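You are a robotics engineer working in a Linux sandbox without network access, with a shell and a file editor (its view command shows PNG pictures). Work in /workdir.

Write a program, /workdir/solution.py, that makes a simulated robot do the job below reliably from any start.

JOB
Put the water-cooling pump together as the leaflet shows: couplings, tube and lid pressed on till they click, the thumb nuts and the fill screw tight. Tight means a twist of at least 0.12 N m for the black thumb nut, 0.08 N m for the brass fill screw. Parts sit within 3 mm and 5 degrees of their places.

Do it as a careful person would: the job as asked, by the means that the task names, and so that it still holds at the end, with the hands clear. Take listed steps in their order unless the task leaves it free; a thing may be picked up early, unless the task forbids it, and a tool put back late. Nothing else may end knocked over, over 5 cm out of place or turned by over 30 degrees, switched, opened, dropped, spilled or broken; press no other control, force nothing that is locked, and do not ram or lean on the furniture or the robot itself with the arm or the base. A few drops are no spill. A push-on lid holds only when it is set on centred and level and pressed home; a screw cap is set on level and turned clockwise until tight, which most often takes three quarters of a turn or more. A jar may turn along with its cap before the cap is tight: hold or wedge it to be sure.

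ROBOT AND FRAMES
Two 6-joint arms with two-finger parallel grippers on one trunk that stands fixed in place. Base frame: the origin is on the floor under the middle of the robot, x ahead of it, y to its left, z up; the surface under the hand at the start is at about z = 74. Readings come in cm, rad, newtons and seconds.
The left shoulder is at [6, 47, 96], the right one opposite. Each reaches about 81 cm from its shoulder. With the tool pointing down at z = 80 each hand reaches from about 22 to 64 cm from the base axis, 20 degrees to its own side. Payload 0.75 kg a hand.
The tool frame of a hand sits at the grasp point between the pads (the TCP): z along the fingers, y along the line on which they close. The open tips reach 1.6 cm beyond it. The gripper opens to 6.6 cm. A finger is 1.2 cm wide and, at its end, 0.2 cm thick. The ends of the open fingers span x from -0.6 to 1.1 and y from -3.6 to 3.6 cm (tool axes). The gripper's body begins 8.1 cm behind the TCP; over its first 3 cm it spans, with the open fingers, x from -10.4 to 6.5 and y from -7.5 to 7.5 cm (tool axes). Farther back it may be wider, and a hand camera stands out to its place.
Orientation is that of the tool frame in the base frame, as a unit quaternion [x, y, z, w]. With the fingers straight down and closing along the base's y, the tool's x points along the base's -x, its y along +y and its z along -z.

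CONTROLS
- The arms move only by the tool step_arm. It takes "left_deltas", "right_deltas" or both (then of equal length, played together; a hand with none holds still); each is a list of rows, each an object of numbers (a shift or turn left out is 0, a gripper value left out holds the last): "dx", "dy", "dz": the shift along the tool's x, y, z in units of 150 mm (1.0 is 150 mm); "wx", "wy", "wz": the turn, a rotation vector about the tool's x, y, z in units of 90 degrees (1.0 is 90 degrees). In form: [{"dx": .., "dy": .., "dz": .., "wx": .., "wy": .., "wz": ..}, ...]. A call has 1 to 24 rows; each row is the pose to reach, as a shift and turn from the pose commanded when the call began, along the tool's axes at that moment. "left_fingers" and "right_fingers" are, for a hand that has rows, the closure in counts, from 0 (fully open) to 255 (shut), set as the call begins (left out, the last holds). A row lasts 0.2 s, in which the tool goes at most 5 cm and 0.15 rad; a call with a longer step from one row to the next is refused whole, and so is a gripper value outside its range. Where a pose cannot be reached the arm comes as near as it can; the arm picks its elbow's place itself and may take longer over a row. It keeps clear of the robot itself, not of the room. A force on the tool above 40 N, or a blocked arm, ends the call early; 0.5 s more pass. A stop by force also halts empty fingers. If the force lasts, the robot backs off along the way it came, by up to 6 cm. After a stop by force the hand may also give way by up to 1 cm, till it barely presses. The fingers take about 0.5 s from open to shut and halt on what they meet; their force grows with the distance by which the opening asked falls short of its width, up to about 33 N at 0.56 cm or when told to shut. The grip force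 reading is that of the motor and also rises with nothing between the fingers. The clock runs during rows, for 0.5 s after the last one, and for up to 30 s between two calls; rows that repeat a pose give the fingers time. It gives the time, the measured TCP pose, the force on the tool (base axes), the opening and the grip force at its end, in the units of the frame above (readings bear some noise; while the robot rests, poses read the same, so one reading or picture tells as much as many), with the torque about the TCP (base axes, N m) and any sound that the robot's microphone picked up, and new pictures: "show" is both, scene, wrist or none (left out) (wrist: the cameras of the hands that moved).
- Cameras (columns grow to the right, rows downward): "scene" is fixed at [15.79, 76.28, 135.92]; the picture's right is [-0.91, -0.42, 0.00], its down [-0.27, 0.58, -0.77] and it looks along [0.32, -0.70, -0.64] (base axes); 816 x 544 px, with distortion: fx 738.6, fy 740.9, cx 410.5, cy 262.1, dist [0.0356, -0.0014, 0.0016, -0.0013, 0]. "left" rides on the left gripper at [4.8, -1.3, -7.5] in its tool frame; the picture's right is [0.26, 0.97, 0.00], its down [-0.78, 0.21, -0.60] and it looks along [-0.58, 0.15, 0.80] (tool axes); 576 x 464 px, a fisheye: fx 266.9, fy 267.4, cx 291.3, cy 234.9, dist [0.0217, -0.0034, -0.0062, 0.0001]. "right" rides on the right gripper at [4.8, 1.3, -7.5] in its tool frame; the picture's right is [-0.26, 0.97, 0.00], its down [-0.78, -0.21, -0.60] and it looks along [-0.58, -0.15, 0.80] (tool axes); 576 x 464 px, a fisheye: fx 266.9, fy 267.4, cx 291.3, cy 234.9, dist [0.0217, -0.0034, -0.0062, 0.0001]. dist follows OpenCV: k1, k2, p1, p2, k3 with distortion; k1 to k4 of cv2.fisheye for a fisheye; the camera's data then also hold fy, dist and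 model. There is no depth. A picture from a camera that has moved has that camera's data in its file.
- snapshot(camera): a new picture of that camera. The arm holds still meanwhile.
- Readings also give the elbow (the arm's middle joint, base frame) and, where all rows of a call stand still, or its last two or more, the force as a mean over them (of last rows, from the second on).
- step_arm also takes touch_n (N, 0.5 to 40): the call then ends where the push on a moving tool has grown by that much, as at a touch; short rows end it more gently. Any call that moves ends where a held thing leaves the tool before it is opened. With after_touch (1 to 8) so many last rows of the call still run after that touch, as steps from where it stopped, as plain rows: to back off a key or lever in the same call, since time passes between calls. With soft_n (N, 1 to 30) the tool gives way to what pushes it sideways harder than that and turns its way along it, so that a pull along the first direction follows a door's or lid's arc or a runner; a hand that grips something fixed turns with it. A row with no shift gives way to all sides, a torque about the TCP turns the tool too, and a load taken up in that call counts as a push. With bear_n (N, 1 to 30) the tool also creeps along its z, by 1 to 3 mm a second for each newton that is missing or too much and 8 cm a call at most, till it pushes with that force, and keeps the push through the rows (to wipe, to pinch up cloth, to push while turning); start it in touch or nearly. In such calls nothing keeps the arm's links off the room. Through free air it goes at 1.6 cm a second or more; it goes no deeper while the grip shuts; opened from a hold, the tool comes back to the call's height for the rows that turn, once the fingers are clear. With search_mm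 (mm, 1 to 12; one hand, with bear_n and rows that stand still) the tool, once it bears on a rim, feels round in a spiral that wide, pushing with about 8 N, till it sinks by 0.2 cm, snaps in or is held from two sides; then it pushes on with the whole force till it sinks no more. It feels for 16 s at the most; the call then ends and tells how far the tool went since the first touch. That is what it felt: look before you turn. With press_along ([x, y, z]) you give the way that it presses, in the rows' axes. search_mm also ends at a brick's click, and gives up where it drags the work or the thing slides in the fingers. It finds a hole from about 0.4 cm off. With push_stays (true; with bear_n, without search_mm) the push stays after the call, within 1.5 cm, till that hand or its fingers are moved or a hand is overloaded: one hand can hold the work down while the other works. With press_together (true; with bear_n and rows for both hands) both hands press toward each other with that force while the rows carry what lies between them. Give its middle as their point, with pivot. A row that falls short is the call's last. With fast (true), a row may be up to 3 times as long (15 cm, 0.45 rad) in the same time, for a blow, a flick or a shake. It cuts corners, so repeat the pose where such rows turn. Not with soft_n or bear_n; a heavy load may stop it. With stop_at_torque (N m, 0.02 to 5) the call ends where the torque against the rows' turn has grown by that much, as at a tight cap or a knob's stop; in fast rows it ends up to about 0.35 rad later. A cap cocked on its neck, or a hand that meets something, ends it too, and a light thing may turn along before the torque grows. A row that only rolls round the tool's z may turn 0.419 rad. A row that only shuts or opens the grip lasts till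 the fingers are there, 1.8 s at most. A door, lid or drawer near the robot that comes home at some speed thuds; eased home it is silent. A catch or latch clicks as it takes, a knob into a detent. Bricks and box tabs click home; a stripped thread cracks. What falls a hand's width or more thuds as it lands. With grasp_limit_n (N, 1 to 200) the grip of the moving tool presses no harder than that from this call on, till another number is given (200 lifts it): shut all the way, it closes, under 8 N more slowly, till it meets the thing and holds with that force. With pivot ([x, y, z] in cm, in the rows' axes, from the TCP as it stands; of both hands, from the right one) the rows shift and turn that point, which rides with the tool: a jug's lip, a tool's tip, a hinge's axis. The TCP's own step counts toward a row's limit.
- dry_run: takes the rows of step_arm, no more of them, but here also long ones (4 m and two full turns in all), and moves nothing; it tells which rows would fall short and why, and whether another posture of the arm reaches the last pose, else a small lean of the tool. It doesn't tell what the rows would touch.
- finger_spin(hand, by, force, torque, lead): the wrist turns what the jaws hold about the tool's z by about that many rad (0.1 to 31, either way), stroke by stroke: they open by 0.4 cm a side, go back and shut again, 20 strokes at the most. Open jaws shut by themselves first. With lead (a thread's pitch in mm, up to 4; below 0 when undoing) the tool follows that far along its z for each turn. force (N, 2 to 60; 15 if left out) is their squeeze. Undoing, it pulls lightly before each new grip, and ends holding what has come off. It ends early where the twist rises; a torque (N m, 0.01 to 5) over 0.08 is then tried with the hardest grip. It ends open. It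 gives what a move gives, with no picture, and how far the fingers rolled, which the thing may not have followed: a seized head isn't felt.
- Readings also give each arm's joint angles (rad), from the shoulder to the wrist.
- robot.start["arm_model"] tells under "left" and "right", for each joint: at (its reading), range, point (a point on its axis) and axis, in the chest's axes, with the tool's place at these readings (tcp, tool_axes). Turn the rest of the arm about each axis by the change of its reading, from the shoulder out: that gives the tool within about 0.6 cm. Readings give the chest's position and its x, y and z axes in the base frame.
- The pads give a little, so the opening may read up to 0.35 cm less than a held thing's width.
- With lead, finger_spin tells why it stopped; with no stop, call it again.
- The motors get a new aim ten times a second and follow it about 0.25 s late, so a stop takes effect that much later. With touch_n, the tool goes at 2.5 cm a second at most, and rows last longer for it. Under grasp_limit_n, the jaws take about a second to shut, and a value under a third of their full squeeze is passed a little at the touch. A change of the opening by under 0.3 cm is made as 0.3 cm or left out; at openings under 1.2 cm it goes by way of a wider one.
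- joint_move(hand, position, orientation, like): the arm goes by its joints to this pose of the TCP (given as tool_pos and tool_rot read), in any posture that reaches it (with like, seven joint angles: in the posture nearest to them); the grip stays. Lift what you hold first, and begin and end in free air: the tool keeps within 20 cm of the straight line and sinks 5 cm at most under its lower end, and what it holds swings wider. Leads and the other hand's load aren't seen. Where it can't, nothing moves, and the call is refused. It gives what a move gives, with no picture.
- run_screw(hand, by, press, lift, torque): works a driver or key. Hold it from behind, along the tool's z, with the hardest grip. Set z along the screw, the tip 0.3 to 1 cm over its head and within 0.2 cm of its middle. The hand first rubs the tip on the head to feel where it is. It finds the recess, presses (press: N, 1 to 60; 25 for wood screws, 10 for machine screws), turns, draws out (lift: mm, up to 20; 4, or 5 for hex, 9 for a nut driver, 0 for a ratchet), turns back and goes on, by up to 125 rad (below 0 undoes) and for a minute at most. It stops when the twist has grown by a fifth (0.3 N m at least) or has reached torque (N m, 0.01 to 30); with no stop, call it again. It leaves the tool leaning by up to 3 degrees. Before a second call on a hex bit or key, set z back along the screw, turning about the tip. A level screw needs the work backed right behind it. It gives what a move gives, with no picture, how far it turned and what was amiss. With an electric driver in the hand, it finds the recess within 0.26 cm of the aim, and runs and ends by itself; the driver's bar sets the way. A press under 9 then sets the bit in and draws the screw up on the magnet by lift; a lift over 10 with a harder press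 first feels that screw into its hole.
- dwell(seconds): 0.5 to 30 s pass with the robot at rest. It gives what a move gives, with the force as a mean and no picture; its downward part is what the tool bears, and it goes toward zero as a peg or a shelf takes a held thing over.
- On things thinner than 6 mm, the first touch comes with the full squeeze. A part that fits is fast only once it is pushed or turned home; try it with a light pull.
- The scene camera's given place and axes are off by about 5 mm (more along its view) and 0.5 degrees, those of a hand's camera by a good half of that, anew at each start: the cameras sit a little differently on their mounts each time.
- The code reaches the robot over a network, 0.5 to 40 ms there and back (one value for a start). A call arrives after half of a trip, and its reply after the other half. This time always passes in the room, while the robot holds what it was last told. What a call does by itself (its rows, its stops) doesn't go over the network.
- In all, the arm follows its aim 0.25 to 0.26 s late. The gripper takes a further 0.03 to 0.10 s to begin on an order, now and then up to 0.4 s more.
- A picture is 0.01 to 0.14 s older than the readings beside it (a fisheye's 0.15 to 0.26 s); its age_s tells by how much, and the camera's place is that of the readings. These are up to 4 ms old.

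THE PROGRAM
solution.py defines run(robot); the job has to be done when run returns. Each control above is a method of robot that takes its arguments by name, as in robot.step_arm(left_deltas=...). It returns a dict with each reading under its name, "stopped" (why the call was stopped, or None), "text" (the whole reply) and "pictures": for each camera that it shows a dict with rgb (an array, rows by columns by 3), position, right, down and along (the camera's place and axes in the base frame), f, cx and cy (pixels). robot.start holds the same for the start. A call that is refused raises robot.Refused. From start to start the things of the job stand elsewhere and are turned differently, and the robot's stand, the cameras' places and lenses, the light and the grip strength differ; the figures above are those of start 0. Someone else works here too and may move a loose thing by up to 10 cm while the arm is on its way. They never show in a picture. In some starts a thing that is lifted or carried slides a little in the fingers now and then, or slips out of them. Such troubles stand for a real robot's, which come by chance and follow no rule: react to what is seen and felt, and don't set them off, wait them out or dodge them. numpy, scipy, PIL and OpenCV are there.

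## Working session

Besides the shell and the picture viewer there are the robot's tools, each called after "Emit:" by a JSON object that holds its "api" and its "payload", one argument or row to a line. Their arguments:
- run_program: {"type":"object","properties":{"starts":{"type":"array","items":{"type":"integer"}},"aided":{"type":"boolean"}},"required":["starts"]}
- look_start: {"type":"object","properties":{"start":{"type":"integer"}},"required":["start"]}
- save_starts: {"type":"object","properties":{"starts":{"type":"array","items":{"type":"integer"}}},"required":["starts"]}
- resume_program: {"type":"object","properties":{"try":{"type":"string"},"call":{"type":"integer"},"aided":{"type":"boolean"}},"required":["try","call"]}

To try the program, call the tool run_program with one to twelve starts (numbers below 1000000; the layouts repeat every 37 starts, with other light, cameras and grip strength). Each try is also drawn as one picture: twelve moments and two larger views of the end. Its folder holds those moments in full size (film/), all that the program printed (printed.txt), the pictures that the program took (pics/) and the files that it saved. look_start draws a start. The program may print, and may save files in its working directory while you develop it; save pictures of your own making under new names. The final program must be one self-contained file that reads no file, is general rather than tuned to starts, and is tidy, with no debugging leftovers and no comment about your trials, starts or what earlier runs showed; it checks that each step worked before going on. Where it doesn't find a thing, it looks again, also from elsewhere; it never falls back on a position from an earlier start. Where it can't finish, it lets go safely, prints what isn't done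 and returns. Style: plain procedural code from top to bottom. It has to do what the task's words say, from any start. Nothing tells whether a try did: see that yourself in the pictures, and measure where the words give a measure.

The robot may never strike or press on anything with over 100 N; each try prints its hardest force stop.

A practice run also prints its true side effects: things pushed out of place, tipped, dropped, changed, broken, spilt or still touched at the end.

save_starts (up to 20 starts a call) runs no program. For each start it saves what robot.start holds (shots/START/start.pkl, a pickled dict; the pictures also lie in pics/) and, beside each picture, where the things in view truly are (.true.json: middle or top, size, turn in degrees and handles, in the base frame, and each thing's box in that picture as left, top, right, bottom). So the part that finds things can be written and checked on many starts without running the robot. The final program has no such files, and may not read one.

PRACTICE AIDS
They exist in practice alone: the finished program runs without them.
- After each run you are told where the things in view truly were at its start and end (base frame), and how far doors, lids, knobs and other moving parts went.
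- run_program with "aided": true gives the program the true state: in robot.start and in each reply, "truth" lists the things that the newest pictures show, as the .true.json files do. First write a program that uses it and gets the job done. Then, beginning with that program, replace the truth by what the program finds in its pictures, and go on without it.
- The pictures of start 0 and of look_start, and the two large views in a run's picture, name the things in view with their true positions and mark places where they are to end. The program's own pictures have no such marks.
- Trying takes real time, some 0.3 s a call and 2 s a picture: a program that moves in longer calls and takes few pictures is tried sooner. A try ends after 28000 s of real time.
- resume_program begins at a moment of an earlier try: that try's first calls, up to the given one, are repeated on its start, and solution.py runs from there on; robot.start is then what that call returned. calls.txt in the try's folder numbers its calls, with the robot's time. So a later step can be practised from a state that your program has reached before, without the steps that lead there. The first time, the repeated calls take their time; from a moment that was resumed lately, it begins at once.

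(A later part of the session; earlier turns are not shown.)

```bash
cd /workdir && cat src/a_geom.py src/b_models.py src/d_arm.py src/e_move.py src/f_see.py
```

```text
import contextlib
import functools
import itertools
import re
import time

import cv2
import numpy as np
from scipy.spatial.transform import Rotation

cv2.setNumThreads(1)

X, Y, Z = np.eye(3)
DEG = np.pi / 180


# ---------------------------------------------------------------- geometry

def norm(v):
    return float(np.linalg.norm(v))


def unit(v):
    return v / (np.linalg.norm(v, axis=-1, keepdims=True) + 1e-12)


def rot(w):
    return cv2.Rodrigues(np.asarray(w, float))[0]


def rotvec(R):
    return Rotation.from_matrix(R).as_rotvec()


def frame(p=(0, 0, 0), R=None):
    T = np.eye(4)
    T[:3, 3] = p
    if R is not None:
        T[:3, :3] = R
    return T


def inv(T):
    return frame(-T[:3, :3].T @ T[:3, 3], T[:3, :3].T)


def at(T, points):
    return np.asarray(points, float) @ T[:3, :3].T + T[:3, 3]


def shifted(T, d):
    return frame(T[:3, 3] + d, T[:3, :3])


def twisted(T, twist, centre):
    """T turned by twist[3:] about centre, then shifted by twist[:3]."""
    R = rot(twist[3:])
    return frame(centre + twist[:3] + R @ (T[:3, 3] - centre), R @ T[:3, :3])


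def gap(A, B):
    """Shift and turn that lead from pose A to pose B."""
    return np.r_[B[:3, 3] - A[:3, 3], rotvec(B[:3, :3] @ A[:3, :3].T)]


def align(a, b):
    """The smallest rotation that turns direction a into b."""
    axis = np.cross(a, b)
    if norm(axis) < 1e-9 and a @ b < 0:
        return rot(unit(np.cross(a, X if abs(a[0]) < 0.9 else Y)) * np.pi)
    return rot(unit(axis) * np.arctan2(norm(axis), a @ b))


def heading(v):
    return float(np.arctan2(v[1], v[0]))


def way(angle):
    return np.array([np.cos(angle), np.sin(angle), 0.0])


def wrap(angle):
    return (angle + np.pi) % (2 * np.pi) - np.pi


def angle_between(a, b):
    return float(np.arctan2(norm(np.cross(a, b)), a @ b))


# ---------------------------------------------------------------- the parts (cm, z up, foot at z = 0)

MAT, BESIDE_MAT = np.array([[100.0, 140, 117], [169, 157, 134]])
# Colour facing up, colour facing sideways, and how much of the brightness is mere reflection.
LOOKS = {
    "black": (52, 53, 55, 22, 29, 25, 0),
    "hole": (32, 33, 33, 28, 31, 30, 0),
    "pit": (88, 89, 87, 88, 89, 87, 0),
    "white": (203, 204, 201, 125, 137, 128, 0),
    "steel": (175, 175, 175, 100, 140, 117, 0.5),
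    "bright": (175, 175, 175, 45, 45, 45, 0),
    "chrome": (160, 161, 160, 105, 130, 115, 1),
    "brass": (175, 140, 58, 80, 86, 31, 0.6),
    "orange": (202, 129, 64, 100, 60, 19, 0),
    "brown": (79, 43, 14, 79, 43, 14, 0),
    "red": (158, 58, 54, 106, 38, 37, 0),
    "blue": (62, 104, 173, 30, 58, 95, 0),
    "mesh": (66, 88, 88, 58, 79, 80, 0),
    "clear": (126, 148, 146, 110, 138, 128, 0.3),
    "pink": (168, 120, 131, 95, 60, 67, 0),
}


def box(length, width, z0, z1, look):
    half = np.array([length / 2, width / 2, 0])
    return {"low": -half + z0 * Z, "high": half + z1 * Z, "look": look}


def drum(diameter, z0, z1, look, xy=(0, 0), bore=0.0):
    return {"r": diameter / 2, "bore": bore / 2, "z": (z0, z1), "xy": np.array(xy, float), "look": look}


def spot(diameter, z, look, xy=(0, 0)):
    return drum(diameter, z, z, look, xy)


STUDS = [(6.1, 1.9), (-6.1, -1.9), (6.1, -1.9), (-6.1, 1.9)]
PORTS = [(3.0, 1.5), (3.0, -1.5)]
WELL = (-1.8, 0.0)
SHAPES = {
    "body": [box(15.92, 8.7, 0.52, 0.53, "steel"), box(14, 5.6, 0.53, 4.05, "black"),
             drum(4.13, 4.05, 4.48, "bright", WELL, 3.53)] + [drum(0.45, 4.05, 6.9, "chrome", xy) for xy in STUDS],
    "top": [box(14, 5.6, 0, 2.19, "white"), drum(3.77, 2.19, 3.2, "white", WELL), spot(1.67, 3.201, "pit", WELL),
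            drum(3.9, 2.39, 2.67, "red", WELL)] + [spot(0.62, 2.191, "hole", xy) for xy in STUDS]
           + [spot(1.08, 2.191, "pit", xy) for xy in PORTS],
    "impeller": [drum(2.79, 0, 1.35, "black"), drum(3.43, 1.35, 2.33, "orange"), spot(1.14, 2.331, "brown")],
    "ring": [drum(4.93, 0, 0.37, "red", bore=4.18)],
    "nut": [drum(1.56, 0, 1.39, "black")],
    "coupling": [drum(0.92, 0, 0.81, "chrome"), drum(1.71, 0.81, 2.07, "chrome"), drum(1.01, 2.07, 3.5, "chrome"),
                 spot(0.73, 3.501, "hole")],
    "strainer": [drum(1.6, 0, 1.26, "blue"), drum(1.55, 1.26, 5.0, "mesh"), drum(1.6, 5.0, 5.52, "blue")],
    "tube": [drum(4.86, 0, 1.23, "black", bore=4.03), drum(4.6, 1.23, 9.02, "clear", bore=4.3)],
    "lid": [drum(3.7, 0, 0.82, "black", bore=1.31), drum(4.9, 0.82, 2.08, "black", bore=1.31)],
    "screw": [drum(1.15, 0, 0.8, "brass"), drum(2.12, 0.8, 2.0, "brass")],
    "seal holder": [box(6.8, 6.8, 0, 0.4, "pink"), box(1.6, 6.8, 0.4, 1.28, "pink"), drum(1.6, 1.28, 1.8, "pink")],
    "fitting holder": [box(19, 4, 0, 0.36, "pink")] + [
        drum(outer, 0.36, 1.31, "pink", (x, 0), inner)
        for x, outer, inner in ((-7.27, 1.92, 1.05), (-2.42, 1.92, 1.09), (2.43, 2.54, 1.72), (7.27, 2.13, 1.29))],
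}

# The finger on the tool's +y side, with y counted from its pad.
FINGER_LINES = [((0.835, 0, 1.6), (-0.13, 0, 1.6), 8, 0.12, 0.85),
                ((-0.13, 0, 1.6), (-2.396, 0.61, -4.8), 16, 0.03, 0.7),
                ((0.835, 0.23, 1.6), (1.828, 2.21, -3.2), 16, 0.03, 0.7)]
FINGER_BODIES = [[(0.835, 0, 1.6), (-0.13, 0, 1.6), (0.835, 0.23, 1.6), (-0.13, 0.23, 1.6), (1.9, 0.5, -3.4),
                  (1.9, 2.25, -3.3), (-2.36, 0.61, -4.8), (-2.36, 2.6, -4.8)],
                 [(x, y, z) for y in (0.6, 2.6) for x, z in ((1.9, -3.4), (2.65, -4.0), (2.85, -4.8), (1, -5))],
                 [(x, y, z) for y in (0.6, 3.0) for x, z in ((2.4, -5.2), (2.4, -7.5), (-2.3, -7.5), (-2.3, -4.8))]]

# Per joint: the sag under gravity, the lag from friction, errors too small to correct (rad), and N cm per rad.
SAG = np.array([0, 7.5, -4.5, 0, 3, 0]) / 1000
FRICTION = np.array([5.5, 12, 8.5, 4, 4, 4.5]) / 1000
SLACK = np.array([0.8, 1.2, 1.8, 2, 2, 4]) / 1000
STIFFNESS = np.array([60, 265, 227, 10, 37, 10]) * 100.0

# ---------------------------------------------------------------- arm models

HANDS = ("left", "right")
JOINTS = [0, 1, 3, 4, 5, 6]
ARM = {}


def other(hand):
    return HANDS[1 - HANDS.index(hand)]


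def spin(angle):
    c, s = np.cos(angle), np.sin(angle)
    return np.array([[c, -s, 0], [s, c, 0], [0, 0, 1]])


def nod(angle):
    c, s = np.cos(angle), np.sin(angle)
    return np.array([[c, 0, s], [0, 1, 0], [-s, 0, c]])


def pointing(yaw, pitch=0.0):
    """Fingers down with the camera looking along yaw; pitch lifts the fingertips that way."""
    return spin(yaw) @ nod(np.pi - pitch)


def read_arm_model(start, hand):
    model = start["arm_model"][hand]
    points = np.array(model["point"])[JOINTS] + start["chest position"]
    upper, sign = points[2] - points[1], np.sign(model["axis"][0][2])
    signs = np.array([sign, 1, 1, sign, 1, sign])
    ARM[hand] = {
        "shoulder": points[1], "signs": signs, "range": np.sort(np.array(model["range"])[JOINTS] * signs[:, None]),
        "links": (norm(upper), norm(points[4] - points[2]),
                  norm(np.array(model["tcp"]) + start["chest position"] - points[4])),
        "crank": angle_between(upper, Z) * np.sign(upper @ way(sign * model["at"][0])) - model["at"][1],
        "zero": np.zeros(6), "held": None, "gain": np.ones(3)}


def forward(hand, q):
    arm = ARM[hand]
    base = spin(q[0])
    forearm = base @ nod(q[1] + q[2])
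    R = forearm @ spin(q[3]) @ nod(q[4]) @ spin(q[5])
    upper = base @ nod(q[1] + arm["crank"])[:, 2]
    return frame(arm["shoulder"] + np.array([upper, forearm[:, 2], R[:, 2]]).T @ arm["links"], R)


def backward(hand, T):
    """Joint angles for a tool pose, elbow up and wrist bent down; stretched where it is too far."""
    arm = ARM[hand]
    a, b, c = arm["links"]
    wrist = T[:3, 3] - c * T[:3, 2] - arm["shoulder"]
    span = norm(wrist)
    bend = np.arccos(np.clip((span ** 2 - a * a - b * b) / (2 * a * b), -1, 1))
    upper = np.arccos(wrist[2] / span) - np.arctan2(b * np.sin(bend), a + b * np.cos(bend))
    R = (spin(heading(wrist)) @ nod(upper + bend)).T @ T[:3, :3]
    return np.array([heading(wrist), upper - arm["crank"], bend + arm["crank"], np.arctan2(R[1, 2], R[0, 2]),
                     np.arccos(np.clip(R[2, 2], -1, 1)), np.arctan2(R[2, 1], -R[2, 0])])


def jacobian(hand, q):
    T = forward(hand, q)
    return np.array([gap(T, forward(hand, q + 1e-4 * e)) / 1e-4 for e in np.eye(6)]).T


def joints_for(hand, T, margin=0.03):
    """The motor angles that truly put the tool at T, or None where that is out of reach."""
    true = backward(hand, T)
    q = true - ARM[hand]["zero"]
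    low, high = ARM[hand]["range"].T
    within = (q > low + margin).all() and (q < high - margin).all()
    return q if within and 0.4 < q[2] < 2.7 and true[2] > 0.25 and q[4] > 0.15 and abs(q[3]) < 2 else None


def tool(hand):
    """Where the tool truly is, by the last reading."""
    return forward(hand, ARM[hand]["q"] + ARM[hand]["zero"])


def radial(hand, p):
    return heading(p - ARM[hand]["shoulder"])


def stretch(hand, p):
    return norm((p - ARM[hand]["shoulder"])[:2])


def adjust(sightings, poses, hands):
    """Finds the motors' zero errors, the cameras' mounts and the poses of things on the table.

    A sighting is (hand, motor angles, key of the thing, its pose in the camera's frame, information).
    """
    keys = sorted({s[2] for s in sightings})
    start = {h: 12 * i for i, h in enumerate(hands)}
    start.update({k: 12 * len(hands) + 3 * i for i, k in enumerate(keys)})
    x = np.zeros(12 * len(hands) + 3 * len(keys))
    spread = np.r_[[0.03, 0.012, 0.012, 0.04, 0.04, 0.04, 0.025, 0.02, 0.035, 0.004, 0.004, 0.004] * len(hands),
                   [5, 5, 0.5] * len(keys)]
    for h in hands:
        x[start[h]:start[h] + 6] = ARM[h]["zero"]

    def mount(h, v):
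        return twisted(ARM[h]["seen mount"], v, np.zeros(3))

    def thing(k, v):
        return twisted(poses[k], np.r_[v[:2], 0, 0, 0, v[2]], poses[k][:3, 3])

    def miss(s, v):
        camera = forward(s[0], s[1] + v[:6]) @ mount(s[0], v[6:12])
        return gap(s[3], inv(camera) @ thing(s[2], v[12:]))

    for robust in (30, 10, 4, 3, 3):
        H, g = np.diag(spread ** -2.0), -x / spread ** 2
        for s in sightings:
            index = np.r_[start[s[0]] + np.arange(12), start[s[2]] + np.arange(3)]
            r = miss(s, x[index])
            J = np.array([miss(s, x[index] + 1e-5 * e) - r for e in np.eye(15)]).T / 1e-5
            W = s[4] / (1 + r @ s[4] @ r / robust ** 2)
            H[np.ix_(index, index)] += J.T @ W @ J
            g[index] -= J.T @ W @ r
        x += np.linalg.solve(H, g)
    for h in hands:
        ARM[h]["zero"] = x[start[h]:start[h] + 6]
        ARM[h]["mount"] = mount(h, x[start[h] + 6:start[h] + 12])
    return {k: thing(k, x[start[k]:start[k] + 3]) for k in keys}


def sighting(pic, key, T, cov):
    """What a fit tells about a thing's pose, in the frame of the camera."""
    turn = np.kron(np.eye(2), pic["T"][:3, :3].T)
    seen = inv(pic["T"]) @ T
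    wobble = np.vstack([np.cross(np.eye(3), seen[:3, 3]).T, np.eye(3)]) * 0.002
    cov = turn @ cov @ turn.T + wobble @ wobble.T + np.diag([0.03, 0.03, 0.03, 0.002, 0.002, 0.002]) ** 2
    return pic["hand"], pic["q"], key, seen, np.linalg.inv(cov)


# ---------------------------------------------------------------- moving the arms

STATE = {"clicked": False}


class Mishap(Exception):
    """A step did not go as planned."""


def read(reply):
    for hand in HANDS:
        if hand + "_tool_pos" in reply:
            arm = ARM[hand]
            turn = Rotation.from_quat(reply[hand + "_tool_rot"]).as_matrix()
            arm["q"] = backward(hand, frame(reply[hand + "_tool_pos"], turn))
            arm["width"] = reply[hand + "_gripper_width"]
            arm["force"] = np.array(reply[hand + "_wrist_force"])
            if arm["held"]:
                THINGS[arm["held"]] = tool(hand) @ arm["grip"]


def call(control, **args):
    try:
        reply = getattr(STATE["robot"], control)(**args)
    except STATE["robot"].Refused as refusal:
        raise Mishap("the robot refused a call: %s" % refusal) from None
    read(reply)
    STATE["clicked"] |= bool(re.search(r"heard:.*(snap|click)", reply["text"]))
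    return reply


def row(base, T):
    d = inv(base) @ T
    values = np.r_[d[:3, 3] / 15, rotvec(d[:3, :3]) / (90 * DEG)]
    return dict(zip(("dx", "dy", "dz", "wx", "wy", "wz"), map(float, values)))


def play(hand, aims, **options):
    """Sends a list of motor aims as rows. Returns the last reply."""
    arm, last, poses = ARM[hand], forward(hand, ARM[hand]["aim"]), []
    for aim in aims:
        T = forward(hand, aim)
        step = gap(last, T)
        parts = int(max(norm(step[:3]) / 4.5, norm(step[3:]) / 0.14)) + 1
        poses += [twisted(last, step * (k + 1) / parts, last[:3, 3]) for k in range(parts)]
        last = T
    show = options.pop("show", "none")
    for first in range(0, len(poses), 24):
        base, chunk = forward(hand, arm["aim"]), poses[first:first + 24]
        reply = call("step_arm", **{hand + "_deltas": [row(base, T) for T in chunk]},
                     show=show if first + 24 >= len(poses) else "none", **options)
        arm["aim"] = backward(hand, chunk[-1])
        short = re.search(r"short by ([\d.]+) cm", reply["text"])
        if short and float(short[1]) < 1.5 and not reply["stopped"]:
            arm["aim"] = arm["q"] - SAG
        elif short or reply["stopped"]:
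            arm["aim"] = arm["q"].copy()
            raise Mishap(reply["stopped"] or "a pose is out of reach")
    return reply


def between(hand, A, B, share, arc):
    """A pose on the way from A to B: on the straight line, or on the arc that the joints make."""
    T = forward(hand, (1 - share) * backward(hand, A) + share * backward(hand, B))
    return T if arc else frame((1 - share) * A[:3, 3] + share * B[:3, 3], T[:3, :3])


def move(hand, T, pace=3.0, free=True, arc=False, **options):
    """Takes the tool to T, aiming each joint beyond its goal by what friction holds back."""
    arm, start = ARM[hand], tool(hand)
    turn = np.abs(backward(hand, T) - backward(hand, start)).max()
    length = max(norm(gap(start, T)[:3]) / pace, turn / (0.05 * pace), 0.1)
    times = np.linspace(0, 1, int(np.ceil(length * 1.4 + 0.8)) + 1)[1:]
    settled, side, aims = arm["q"].copy(), np.zeros(6), []
    for s in 0.6 * np.sin(times * np.pi / 2) + 0.4 * times * (2 - times):
        q = backward(hand, between(hand, start, T, s, arc)) - arm["zero"]
        moves = np.abs(q - settled) > SLACK
        side, settled = np.where(moves, np.sign(q - settled), side), np.where(moves, q, settled)
        aims.append(q - SAG + side * FRICTION)
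    reply = play(hand, aims + [aims[-1], q - SAG if free else aims[-1]], **options)
    if free:
        arm["aim"] += np.clip(arm["q"] - q, -0.02, 0.02) * np.where(side, 0.5, 0.2)
    return reply


def pressing(hand, T, force):
    """The motor aims with which the tool, stopped at T, pushes straight down with this force."""
    q = backward(hand, T)
    extra = -force * jacobian(hand, q)[2] / STIFFNESS
    return q - ARM[hand]["zero"] - SAG + extra + np.sign(extra) * FRICTION * [0, 1, 1, 0, 0, 0]

# ---------------------------------------------------------------- the things on the table

TABLE = 74.0
THINGS = {}
MOUNTED = {}
TURNED = {}
LAST_SEEN = {}


def kind(name):
    return name.rstrip("0123456789 ")


def raised(shape, offset):
    return [{**s, "low": s["low"] + offset, "high": s["high"] + offset} if "low" in s else
            {**s, "xy": s["xy"] + offset[:2], "z": (s["z"][0] + offset[2], s["z"][1] + offset[2])} for s in shape]


def shape_of(name):
    """A thing's solids; the body's include every part that is mounted on it."""
    parts = MOUNTED.items() if name == "body" else ()
    return SHAPES[kind(name)] + [s for part, seat in parts for s in raised(SHAPES[kind(part)], seat)]


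def bounds(shape):
    """Middle and radius of a ball around a shape."""
    low = np.min([s["low"] if "low" in s else np.r_[s["xy"] - s["r"], s["z"][0]] for s in shape], 0)
    high = np.max([s["high"] if "low" in s else np.r_[s["xy"] + s["r"], s["z"][1]] for s in shape], 0)
    return (low + high) / 2, norm(high - low) / 2


def middle(name, T=None):
    return at(THINGS[name] if T is None else T, bounds(shape_of(name))[0])


def forget(name):
    LAST_SEEN[name] = THINGS.pop(name)
    for arm in ARM.values():
        if arm["held"] == name:
            arm["held"] = None


def around(T, centre, sideways, height, tilt, turn):
    return T, centre, np.diag([sideways, sideways, height, tilt, tilt, turn]) ** 2


def neighbours(pic, name, T):
    """The other things that overlap this one in the picture."""
    eye, near = pic["T"][:3, 3], []

    def cone(thing, pose):
        ray = middle(thing, pose) - eye
        return ray, np.arcsin(min(1.0, bounds(shape_of(thing))[1] / norm(ray)))

    ray, size = cone(name, T)
    for thing, pose in THINGS.items():
        other_ray, other_size = cone(thing, pose)
        if thing != name and angle_between(ray, other_ray) < size + other_size:
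            near.append((shape_of(thing), pose))
    return near


def develop(hand, shot):
    gain = balance(shot["rgb"])
    if gain is not None:
        ARM[hand]["gain"] = gain
    return prepare(shot, ARM[hand]["gain"])


def look(hand):
    """A picture from the hand's camera, placed by the calibrated arm, with the fingers blanked."""
    arm = ARM[hand]
    time.sleep(0.5)  # a picture is older than the readings beside it, so the arm has to be at rest
    pic = develop(hand, call("snapshot", camera=hand)["pictures"][hand])
    pic.update(hand=hand, q=arm["q"], T=tool(hand) @ arm["mount"])
    hide_fingers(pic, tool(hand), arm["width"])
    return pic


def in_view(hand, T, points):
    """Which points the hand's camera would see, past the open fingers, with the tool at T."""
    camera = {**ARM[hand]["camera"], "T": T @ ARM[hand]["mount"]}
    return is_free(camera, project(camera, points))


def find_mount(hand, shot):
    """Where the camera sits on the hand, from the open fingertips in its picture."""
    pic, T, model = develop(hand, shot), forward(hand, ARM[hand]["q"]), finger_edges(ARM[hand]["width"])
    prior = around(T, pic["T"][:3, 3], 0.25, 0.25, 0.005, 0.005)
    T, score, _, _ = fit(pic, model, slide(pic, model, T, 20)[1], prior, reaches=(8, 4, 2))
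    hide_fingers(pic, T, ARM[hand]["width"])
    pic["free"] = cv2.erode(pic["free"], np.ones((21, 21), np.uint8))
    ARM[hand]["camera"] = {key: pic[key] for key in ("f", "fy", "cx", "cy", "dist", "free")}
    coarse = np.indices(pic["free"].shape)[::-1, ::2, ::2].transpose(1, 2, 0) + 0.5
    ARM[hand]["camera"]["rays"] = rays({**pic, "T": frame()}, coarse)
    return score, inv(T) @ pic["T"]


def refit(pic, name, T, spread, reach=0):
    """Pose, score, edge count and covariance of a thing that is about at T."""
    shape, near = shape_of(name), neighbours(pic, name, T)
    prior = around(T, middle(name, T), *spread)
    if reach:
        T = slide(pic, shape, T, reach, near)[1]
    return fit(pic, shape, T, prior, near)
```

```bash
cd /workdir && cat src/g_plan.py
```

```text
# ---------------------------------------------------------------- room for the hands

OBSTACLES = {}
# The trunk's front and top (x, z), and the balls on the hand (centre, radius) that the robot keeps off it.
TRUNK = np.array([16.7, 83.7])
TIP_CORNERS = [(-0.13, 0, 1.6), (0.835, 0, 1.6)]
HAND_BALLS = np.array([(x, side * y, z, r) for side in (1, -1) for x, y, z, r in (
    (0, 3.3, -1.6, 2.8), (0, 3.4, -5, 4), (0, 3.6, -9, 4.8), (-2, 1.1, -14, 6.3), (0, 0, -20, 6))])


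def distance(shape, p):
    """Distance of points (in the shape's axes) from a shape; below zero inside it."""
    best = np.full(len(p), np.inf)
    for s in shape:
        if "low" in s:
            d = np.maximum(s["low"] - p, p - s["high"])
        else:
            r = np.linalg.norm(p[:, :2] - s["xy"], axis=1)
            d = np.c_[np.maximum(r - s["r"], s["bore"] - r if s["bore"] else -9),
                      np.maximum(s["z"][0] - p[:, 2], p[:, 2] - s["z"][1])]
        best = np.minimum(best, np.linalg.norm(np.maximum(d, 0), axis=1) + np.minimum(d.max(1), 0))
    return best


@functools.lru_cache(None)
def hand_points(width):
    """Points on the gripper in the tool frame; the fourth column is the room that each needs."""
    points = []
    for back in (0, 0.7, 1.5, 2.5, 3.6, 5, 6.5, 8):
        for x in np.linspace(-0.13 - min(0.354 * back, 2.3), 0.835 + min(0.3 * back, 2), 3):
            for y in (max(0, min(0.15 * back - 0.3, 0.6)), min(0.23 + 0.41 * back, 3)):
                points += [(x, side * (width / 2 + y), 1.6 - back, 0.15 + 0.05 * back) for side in (1, -1)]
    for z in (-8.1, -11.1, -15):
        points += [(x, y, z, 1.0) for x in (-3.4, -1, 1, 3.4) for y in np.linspace(-7.5, 7.5, 8)]
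        points += [(x, y, z, 1.0) for x in (-10.4, -8, -5.7, 5, 6.5) for y in (-3, 0, 3)]
    points += [(x, y, -6.8, 0.8) for x in (3.5, 6) for y in (-2, 0, 2)]
    points += [(0, 0, z, 6.0) for z in (-18, -22, -26)]
    return np.array(points)


@functools.lru_cache(None)
def thing_points(name):
    points = outline(SHAPES[kind(name)], 50 * X, 0.4 if kind(name) not in OBLONG else 1.0)[0]
    return np.c_[points, np.full(len(points), 0.2)]


def scenery(without=None):
    """Everything that stands in the way, as shape, inverse pose, middle and radius."""
    items = [(shape_of(name), T) for name, T in THINGS.items() if name != without] + list(OBSTACLES.values())
    return [(shape, inv(T), at(T, centre), radius) for shape, T in items for centre, radius in [bounds(shape)]]


def room(world, T, points, limit=2.0):
    """The least gap, up to a limit, between the scenery and points that ride on pose T."""
    p, need = at(T, points[:, :3]), points[:, 3]
    for shape, back, centre, radius in world:
        near = np.linalg.norm(p - centre, axis=1) < radius + need + limit
        if near.any():
            limit = min(limit, (distance(shape, at(back, p[near])) - need[near]).min())
    return limit


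def above_table(T, points):
    return (at(T, points[:, :3])[:, 2] - np.maximum(points[:, 3] - 0.2, 0)).min() - TABLE


def from_trunk(T):
    beyond = np.maximum(at(T, HAND_BALLS[:, :3])[:, ::2] - TRUNK, 0)
    return (np.hypot(*beyond.T) - HAND_BALLS[:, 3]).min()


def strain(hand, T, width, world, lift=2.5):
    """How awkward a pose of the hand is; infinite where it can't go there and lift off again."""
    q, points = joints_for(hand, T), hand_points(width)
    if q is None or joints_for(hand, shifted(T, lift * Z)) is None:
        return np.inf
    trunk = from_trunk(forward(hand, q)) if T[0, 3] < 40 else 9
    if above_table(T, points) < 0.03 or trunk < 0.1:
        return np.inf
    free = room(world, T, points)
    if free < 0:
        return np.inf
    return (1 / (free + 0.25) + 4 * max(0, 0.65 - q[2]) + 0.1 * abs(q[5]) + 0.3 * abs(q[3])
            + 3 * max(0, q[4] - 1.9) + 2 * max(0, 0.4 - q[4]) + 1.5 * max(0, 1.8 - trunk))


def arm_gets_there(hand, T):
    """Asks the robot whether it would meet its own body at this pose."""
    arm = ARM[hand]
    over, goal = (backward(hand, shifted(T, d)) - arm["zero"] for d in (8 * Z, -0.2 * X - 0.2 * Z))
    base, path = forward(hand, arm["aim"]), list(np.linspace(arm["aim"], over, 21)[1:]) + [goal]
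    text = call("dry_run", **{hand + "_deltas": [row(base, forward(hand, q)) for q in path]})["text"]
    return not re.search(r"\b%d\b.*\(row.*robot's body" % len(path), text)


# ---------------------------------------------------------------- planning

def hold(point, pad, opening, squeeze, across=None, side=0.0, floor=0.08):
    """The grip point on a part, its place on the pads (tool x, z), the opening before, the force, the part's axis
    along which the pads have to close, how far beside the point they do, and the least height of their tips."""
    return {"point": point, "pad": pad, "opening": opening, "squeeze": squeeze, "across": across, "side": side,
            "floor": floor}


MOUNTING = {
    "impeller": hold((0, 0, 2.05), (0.35, 1.3), 5.2, 12),
    "ring": hold((0, 0, 0.2), (0.3, 1.48), 1.3, 8, side=2.25),
    "top": hold((-0.2, 0, 1.1), (0.25, 1.0), 6.6, 200, Y),
    "nut": hold((0, 0, 0.8), (0.2, 1.05), 3.0, 200),
    "coupling": hold((0, 0, 2.95), (0.35, 1.05), 3.0, 200),
    "strainer": hold((0, 0, 4.4), (0.35, 1.05), 3.2, 8),
    "tube": hold((0, 0, 3.0), (0.35, 0.5), 6.2, 200),
    "lid": hold((0, 0, 1.55), (0.35, 1.05), 6.4, 200),
    "screw": hold((0, 0, 1.5), (0.2, 1.1), 3.6, 200),
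}
MOVING = {
    **MOUNTING, "body": hold((0, 0, 3.0), (0.35, 0.5), 6.6, 200, Y),
    "impeller": hold((0, 0, 1.7), (0.35, 1.0), 5.2, 15), "nut": hold((0, 0, 0.9), (0.35, 1.15), 3.0, 25),
    "coupling": hold((0, 0, 1.55), (0.35, 1.15), 3.0, 25), "tube": hold((0, 0, 5.8), (0.35, 0.4), 6.2, 25),
}
SPARE = {
    "body": [hold((x, 0, 3.0), (0.35, 0.5), 6.6, 200, Y) for x in (-5, -3, 3, 5)],
    "top": [hold((x, 0, 1.1), (0.25, 1.0), 6.6, 200, Y) for x in (-2.5, 2.5)]
    + [hold((*WELL, 2.75), (0.35, 1.3), 5.2, 200, floor=2.37)],
    "coupling": [hold((0, 0, 1.75), (0.35, 1.1), 5.2, 20, Z)],
    "tube": [hold((0, 0, z), (0.35, 0.4), 6.2, 200) for z in (2.5, 7.5)],
}
SEATS = {"impeller": (*WELL, 2.78), "ring": (*WELL, 4.05), "top": (0, 0, 4.05),
         **{"nut %d" % (i + 1): (*xy, 6.24) for i, xy in enumerate(STUDS)},
         **{"coupling %d" % (i + 1): (*xy, 5.42) for i, xy in enumerate(PORTS)},
         "strainer": (*WELL, 6.2), "tube": (*WELL, 6.23), "lid": (*WELL, 14.4), "screw": (*WELL, 15.76)}
# How far over its seat a part must hover to be clear of the pump.
HOVER = {"impeller": 2.2, "ring": 1.3, "top": 3.3, "nut": 1.1, "coupling": 1.3, "strainer": 1.6, "tube": 6.2,
         "lid": 1.4, "screw": 1.3}
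OBLONG = ("body", "top")
THREADED = ("nut", "screw")
PRESSED = ("coupling", "tube", "lid")
YAWS = np.arange(24) * 15 * DEG
SLANTS = [(skew, 0) for skew in (30, -30, 42, -42)] + list(itertools.product((0, 15, -15), (0, 12, -12, 21, -21, 30, -30)))
FAILED = []


def stance(T):
    """1 for upright, 0 for lying, -1 for upside down."""
    return int(T[2, 2] > 0.7) - int(T[2, 2] < -0.7)


def pump():
    """Where the pump is, or where it is about to be moved."""
    return STATE.get("pump goal", {**LAST_SEEN, **THINGS}["body"])


def by_cost(options):
    return sorted(options, key=lambda option: option["cost"])


def closing_headings(P, across):
    """The level directions along which the pads can close on a thing at P; None if any will do."""
    if across is None and abs(P[2, 2]) > 0.99:
        return None
    line = np.cross(Z, P[:3, 2]) if across is None else P[:3, :3] @ across
    return [heading(line), heading(-line)] if abs(line[2]) < 0.4 else []


def upward(T):
    """The steepest direction along the pads of a tool at T, scaled to a rise of one."""
    up = Z - T[2, 1] * T[:3, 1]
    return up / up[2]


def grasps(name, P, holds, pitches, world, hands=HANDS, slants=((0, 0),)):
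    """The ways to take a thing that rests at P, the best first. A slant is a skew and a sideways lean in degrees."""
    found = []
    for grip in holds:
        (x, z), lines = grip["pad"], closing_headings(P, grip["across"])
        rolls = not stance(P) and grip["across"] is None
        yaws = [(yaw, 0, 0) for yaw in YAWS] if lines is None else [
            (line + (90 + skew) * DEG, skew, lean) for line in lines for skew, lean in slants if rolls or not lean]
        for hand, pitch, (yaw, skew, lean), y in itertools.product(hands, pitches, yaws, {grip["side"], -grip["side"]}):
            R = rot(lean * DEG * way(yaw)) @ pointing(yaw, pitch * DEG)
            opening = min(6.6, grip["opening"] + abs(skew) / 30)
            point, pad = at(P, grip["point"]), [0.35 + 0.35 * np.sign(pitch * grip["side"]) if pitch else x, y, z]
            T = frame(point - R @ pad, R)
            tips = at(T, TIP_CORNERS)[:, 2].min() - abs(R[2, 1]) * (opening / 2 + 0.23)
            T = shifted(T, max(0, TABLE + grip["floor"] - tips) * upward(T))
            if lean and at(inv(T), point)[2] > 1.35:
                continue
            cost = strain(hand, T, opening, world) + abs(pitch) / 30 + abs(skew) / 15 + abs(lean) / 20
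            if cost < np.inf:
                cost += 0.4 * (grip is not holds[0])
                cost += 2 * sum(h == hand and norm(gap(U, T) * [1, 1, 1, 3, 3, 3]) < 1.5 for h, U in FAILED)
                found.append({"cost": cost, "hand": hand, "tool": T, "pitch": pitch, "skew": skew, "hold": grip,
                              "opening": opening, "grip": squared(inv(T) @ P, grip), "place": None})
    return by_cost(found)


def squared(pose, grip):
    """The pose in the tool frame that a thing takes when the pads close on it."""
    point = at(pose, grip["point"])
    if grip["side"]:
        return shifted(pose, (np.sign(point[1]) * (grip["side"] - 0.02) - point[1]) * Y)
    axis = pose[:3, 2] if grip["across"] is None else pose[:3, :3] @ grip["across"]
    turn = align(axis, unit(axis * ([1, 0, 1] if grip["across"] is None else Y)))
    return twisted(pose, np.r_[-point[1] * Y, rotvec(turn)], point)


def girth(name, plan):
    """The opening at which the pads meet a thing that is grasped as planned."""
    widths = np.arange(plan["opening"], 0, -0.05)
    pads = np.stack(np.meshgrid((0, 0.2, 0.35, 0.5, 0.7), widths / 2, (0.6, 1.0, 1.3, 1.55)), -1).reshape(-1, 3)
    touch = distance(SHAPES[kind(name)], at(inv(plan["grip"]), pads)).reshape(len(widths), -1).min(1) < 0
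    return widths[touch.argmax()] if touch.any() else 0.4


def seat_hands(name, B, far=59.0):
    """The hands that can hold a part upright over its seat."""
    seat, grip, arm = at(B, SEATS[name]), MOUNTING[kind(name)], ARM["left"]
    wrist = seat[2] + grip["point"][2] + grip["pad"][1] + HOVER[kind(name)] + 1.5 + arm["links"][2] - arm["shoulder"][2]
    return [hand for hand in HANDS if 24 < stretch(hand, seat) < np.sqrt(far ** 2 - wrist ** 2) and seat[0] > 25]


def seat_poses(name, hand, grip, world):
    """The poses of a part on its seat in which this hand can hold it, the best first."""
    B, part, found = pump(), kind(name), []
    seat, opening = at(B, SEATS[name]), MOUNTING[part]["opening"]
    for turn in (0,) if part == "top" else YAWS:
        P = frame(seat, B[:3, :3] @ spin(turn))
        T = shifted(P @ inv(grip), (1.3 if part == "ring" else 0.2) * Z)
        if part in THREADED and (room(world, T, hand_points(opening)) < 0 or from_trunk(T) < 0):
            return []
        cost = strain(hand, T, opening, world, HOVER[part] + 1.3)
        if cost < np.inf:
            wrist = joints_for(hand, T)[5]  # the arm is softest sideways, so that is where the pads should brace a part
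            cost += 0.6 * wrist * (part in THREADED) + 2.5 * np.sin(wrist) ** 2 * (part in PRESSED)
            found.append({"cost": cost + 0.5 * unit(B[:2, 3] - seat[:2]) @ T[:2, 0], "pose": P})
    return by_cost(found)


def mounting_plans(name, P, world, seated):
    """The grasps that take an upright part straight to its seat. The dict seated remembers the seat's costs."""
    plans = []
    pitches, hands = ((0, 20, 35), HANDS) if name == "top" else ((0,), seat_hands(name, pump()))
    for grasp in grasps(name, P, [MOUNTING[kind(name)]], pitches, world, hands) if P[2, 2] > 0.99 else ():
        grip = grasp["grip"]
        key = (grasp["hand"], round(grip[1, 3]), grasp["pitch"], name == "top" and grip[0, 0] > 0)
        if key not in seated:
            seated[key] = seat_poses(name, grasp["hand"], grip, scenery(name))
        if seated[key]:
            plans.append({**grasp, "cost": grasp["cost"] + seated[key][0]["cost"]})
    return by_cost(plans)


def resting(name, R, spot, level=TABLE):
    """The pose of a thing that rests on a level surface with its middle over a spot."""
    P = frame((0, 0, 0), R)
    low = at(P, thing_points(name)[:, :3])[:, 2].min()
    return frame(np.r_[(spot - middle(name, P))[:2], level - low], R)


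def spots():
    grid = np.array([(x, y, TABLE) for x in range(25, 60, 2) for y in range(-44, 46, 2)], float)
    return grid[on_mat(grid) > 4]


def tipping_grasps(name, P, world):
    """The grasps after which a quarter turn of the wrist brings the part nearer to upright."""
    found = grasps(name, P, [MOVING[kind(name)]], (48, 52, 56, -34, -38, -42), world)
    return [g for g in found if stance(P) or g["tool"][:2, 2] @ P[:2, 2] < 0]


def progress(name, P, world, seated):
    """3: ready to be mounted, 2: upright, 1: can be stood up, 0: none of these."""
    if stance(P) == 1:
        return 3 if mounting_plans(name, P, world, seated) else 2
    return int(stance(P) == 0 and bool(tipping_grasps(name, P, world)))


def placing(name, grasp, turn, spot, wanted, world, seated):
    """The grasp with a pose on this spot that gets the part as far as wanted, or None."""
    hand, pitch, grip, points, tried = grasp["hand"], grasp["pitch"], grasp["grip"], thing_points(name), 0
    for yaw in radial(hand, spot) + np.array([0, 30, -30, 60, -60, 90, -90, 120, -120, 150, -150, 180]) * DEG:
        R = pointing(yaw, (pitch - turn * np.sign(pitch)) * DEG)
        if joints_for(hand, frame(spot + 2 * Z, R)) is None:
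            continue
        R = R @ grip[:3, :3]
        P = resting(name, align(R[:, 2], np.sign(R[2, 2]) * Z if stance(R) else unit(R[:, 2] * [1, 1, 0])) @ R, spot)
        if (strain(hand, P @ inv(grip), grasp["hold"]["opening"], world) < 3.5 and room(world, P, points) > 1.2
                and on_mat(at(P, points[:, :3])).min() > 1):
            if progress(name, P, world, seated) >= wanted:
                return {**grasp, "place": P}
            tried += 1
            if stance(P) == 1 and name != "top" or tried > 5:
                return None


def placings(name, options, turn, wanted, keep_off=()):
    """The best few ways to put a part down after one of these grasps and a turn of the wrist."""
    picks = list({(g["hand"], g["pitch"], id(g["hold"])): g for g in options[::-1]}.values())
    places, world, seated = spots(), scenery(name) + list(keep_off), {}
    free = np.min([distance(shape, at(back, places + z * Z)) for shape, back, _, _ in world for z in (0.3, 2)], 0)
    free = np.minimum(free - 0.5 * bounds(SHAPES[kind(name)])[1], 8)
    away = np.linalg.norm(places - middle(name), axis=1)
    takers = (seat_hands(name, pump()) if wanted > 1 else ()) or HANDS
    awkward = np.array([min(abs(stretch(hand, s) - 44) for hand in takers) for s in places])
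    cost = 6 / np.maximum(free, 0.1) + 0.06 * awkward + 0.02 * away
    usable = (free > 1.5) & (awkward < (13.5 if wanted == 3 else 30)) & (away > (0 if turn else 6))
    tries = by_cost({"cost": cost[i] + g["cost"], "spot": places[i], "grasp": g} for i in np.flatnonzero(usable) for g in picks
                    if stretch(g["hand"], places[i]) < 60 + 0.3 * max(0, g["pitch"] - turn * np.sign(g["pitch"])))
    plans = (placing(name, t["grasp"], turn, t["spot"], wanted, world, seated) for t in tries[:500])
    return itertools.islice(filter(None, plans), 3)


def relay_plans(name, keep_off=()):
    """Ways to put a part down elsewhere, nearer to being mounted where that can be."""
    P, world, holds = THINGS[name], scenery(), [MOVING[kind(name)]] + SPARE.get(kind(name), [])
    level = grasps(name, P, holds[:1], (0, 20, 35, 48, 56, -20), world) or grasps(
        name, P, holds, (0, 20, 35, 48, 56, 64, -20, -35), world, HANDS, SLANTS)
    tipping = [] if stance(P) == 1 else tipping_grasps(name, P, world)
    stages = {1: [(level, 0, 3), (level, 0, 2)], 0: [(tipping, 90, 3), (tipping, 90, 2), (level, 0, 1), (level, 0, 0)],
              -1: [(tipping, 90, 1), (level, 0, 0)]}[stance(P)]
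    for stage in stages:
        yield from placings(name, *stage, keep_off)


def in_the_way(name):
    """A loose part without which this one could be grasped, or None."""
    for thing in sorted(THINGS, key=lambda t: norm(middle(t) - middle(name)))[1:5]:
        if thing in SEATS and thing != "ring" and grasps(
                name, THINGS[name], [MOVING[kind(name)]], (0, 20, 35, 48, 56, -20), scenery(thing)):
            return thing


def needs_relay(name, B):
    P = THINGS[name]
    return stance(P) != 1 or all(stretch(hand, P[:3, 3]) > 58.5 for hand in seat_hands(name, B))


def pump_cost(B):
    """About how much work the rest of the job takes with the pump at B."""
    cost = 0.0
    for name in SEATS:
        if name not in MOUNTED or name in TURNED:
            hands = seat_hands(name, B, 57.8)
            if not hands:
                return np.inf
            cost += 0.015 * max(0, min(stretch(hand, at(B, SEATS[name])) for hand in hands) - 48)
            if name in THINGS:
                cost += needs_relay(name, B) * {"ring": 3, "top": 2}.get(name, 0.5)
    return cost


def slide_path(B, P):
    twist = gap(B, P)
    count = int(norm(twist[:3]) / 1.5 + abs(twist[5]) / 0.2) + 2
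    return [twisted(B, share * twist, B[:3, 3]) for share in np.linspace(0, 1, count)]


def pump_plans(must):
    """Ways to slide the pump to where the job is easier, each with the parts that have to make room."""
    B, plans = THINGS["body"], []
    marks = {name: at(T, thing_points(name)[::2, :3]) for name, T in THINGS.items() if name != "body"}
    for name, (shape, T) in OBSTACLES.items():
        points = at(T, outline(shape, 50 * X, 1.0)[0])
        marks[name] = points[points[:, 2] < TABLE + 8]
    names, first = list(marks), np.cumsum([0] + [len(m) for m in marks.values()])[:-1]
    marks, plate = np.vstack(list(marks.values())), SHAPES["body"][0]["high"]
    fixed = np.array([name not in SEATS or name == "ring" for name in names])
    wanted = np.array([3.0 if name in OBSTACLES or name == "ring" else 1.5 for name in names])

    def gaps(T):
        beyond = np.maximum(np.abs(at(inv(T), marks)[:, :2]) - plate[:2], 0)
        return np.minimum.reduceat(np.hypot(*beyond.T), first)

    places, now = [], gaps(B)
    for spot, turn in itertools.product(spots(), np.arange(-90, 91, 22.5) * DEG):
        P = frame(np.r_[spot[:2], B[2, 3]], spin(turn) @ B[:3, :3])
        if min(stretch(hand, spot) for hand in HANDS) < 57 and 4 * must < norm(spot - B[:3, 3]) < 30:
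            if (gaps(P) > wanted)[fixed].all() and on_mat(at(P, thing_points("body")[:, :3])).min() > 1.5:
                places.append({"cost": pump_cost(P) + 0.05 * norm(spot - B[:3, 3]) + 0.4 * abs(turn), "place": P})
    picks = grasps("body", B, [MOVING["body"]] + SPARE["body"], (0, 15, 30, 40, 50), scenery())
    limit = 99 if must else pump_cost(B) - 1.5
    walls = [item for item, name in zip(scenery("body"), [n for n in THINGS if n != "body"] + list(OBSTACLES))
             if name not in SEATS]
    for option in by_cost(places):
        if option["cost"] > limit:
            break
        P, path = option["place"], slide_path(B, option["place"])
        along = np.array([gaps(T) for T in path])
        hit = (along.min(0) < np.minimum(1.0, now - 0.1)) | (along[-1] < wanted)
        blockers = [name for name, h in zip(names, hit) if h]
        cost = option["cost"] + 0.15 * np.maximum(0, 4 - along[-1])[~hit].sum()
        if hit[fixed].any() or cost > limit:
            continue
        cost += sum(0.3 if needs_relay(name, P) else 0.8 for name in blockers) + ("top" in blockers)
        for grasp in picks if cost < limit else ():
            effort = max(strain(grasp["hand"], T @ inv(B) @ grasp["tool"], 6.6, walls) for T in path[::-2])
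            if effort < np.inf:
                plans.append({**grasp, "cost": cost + 0.2 * (effort + grasp["cost"]), "place": P, "blockers": blockers})
                limit = min(limit, plans[-1]["cost"])
    return by_cost(plans)
```

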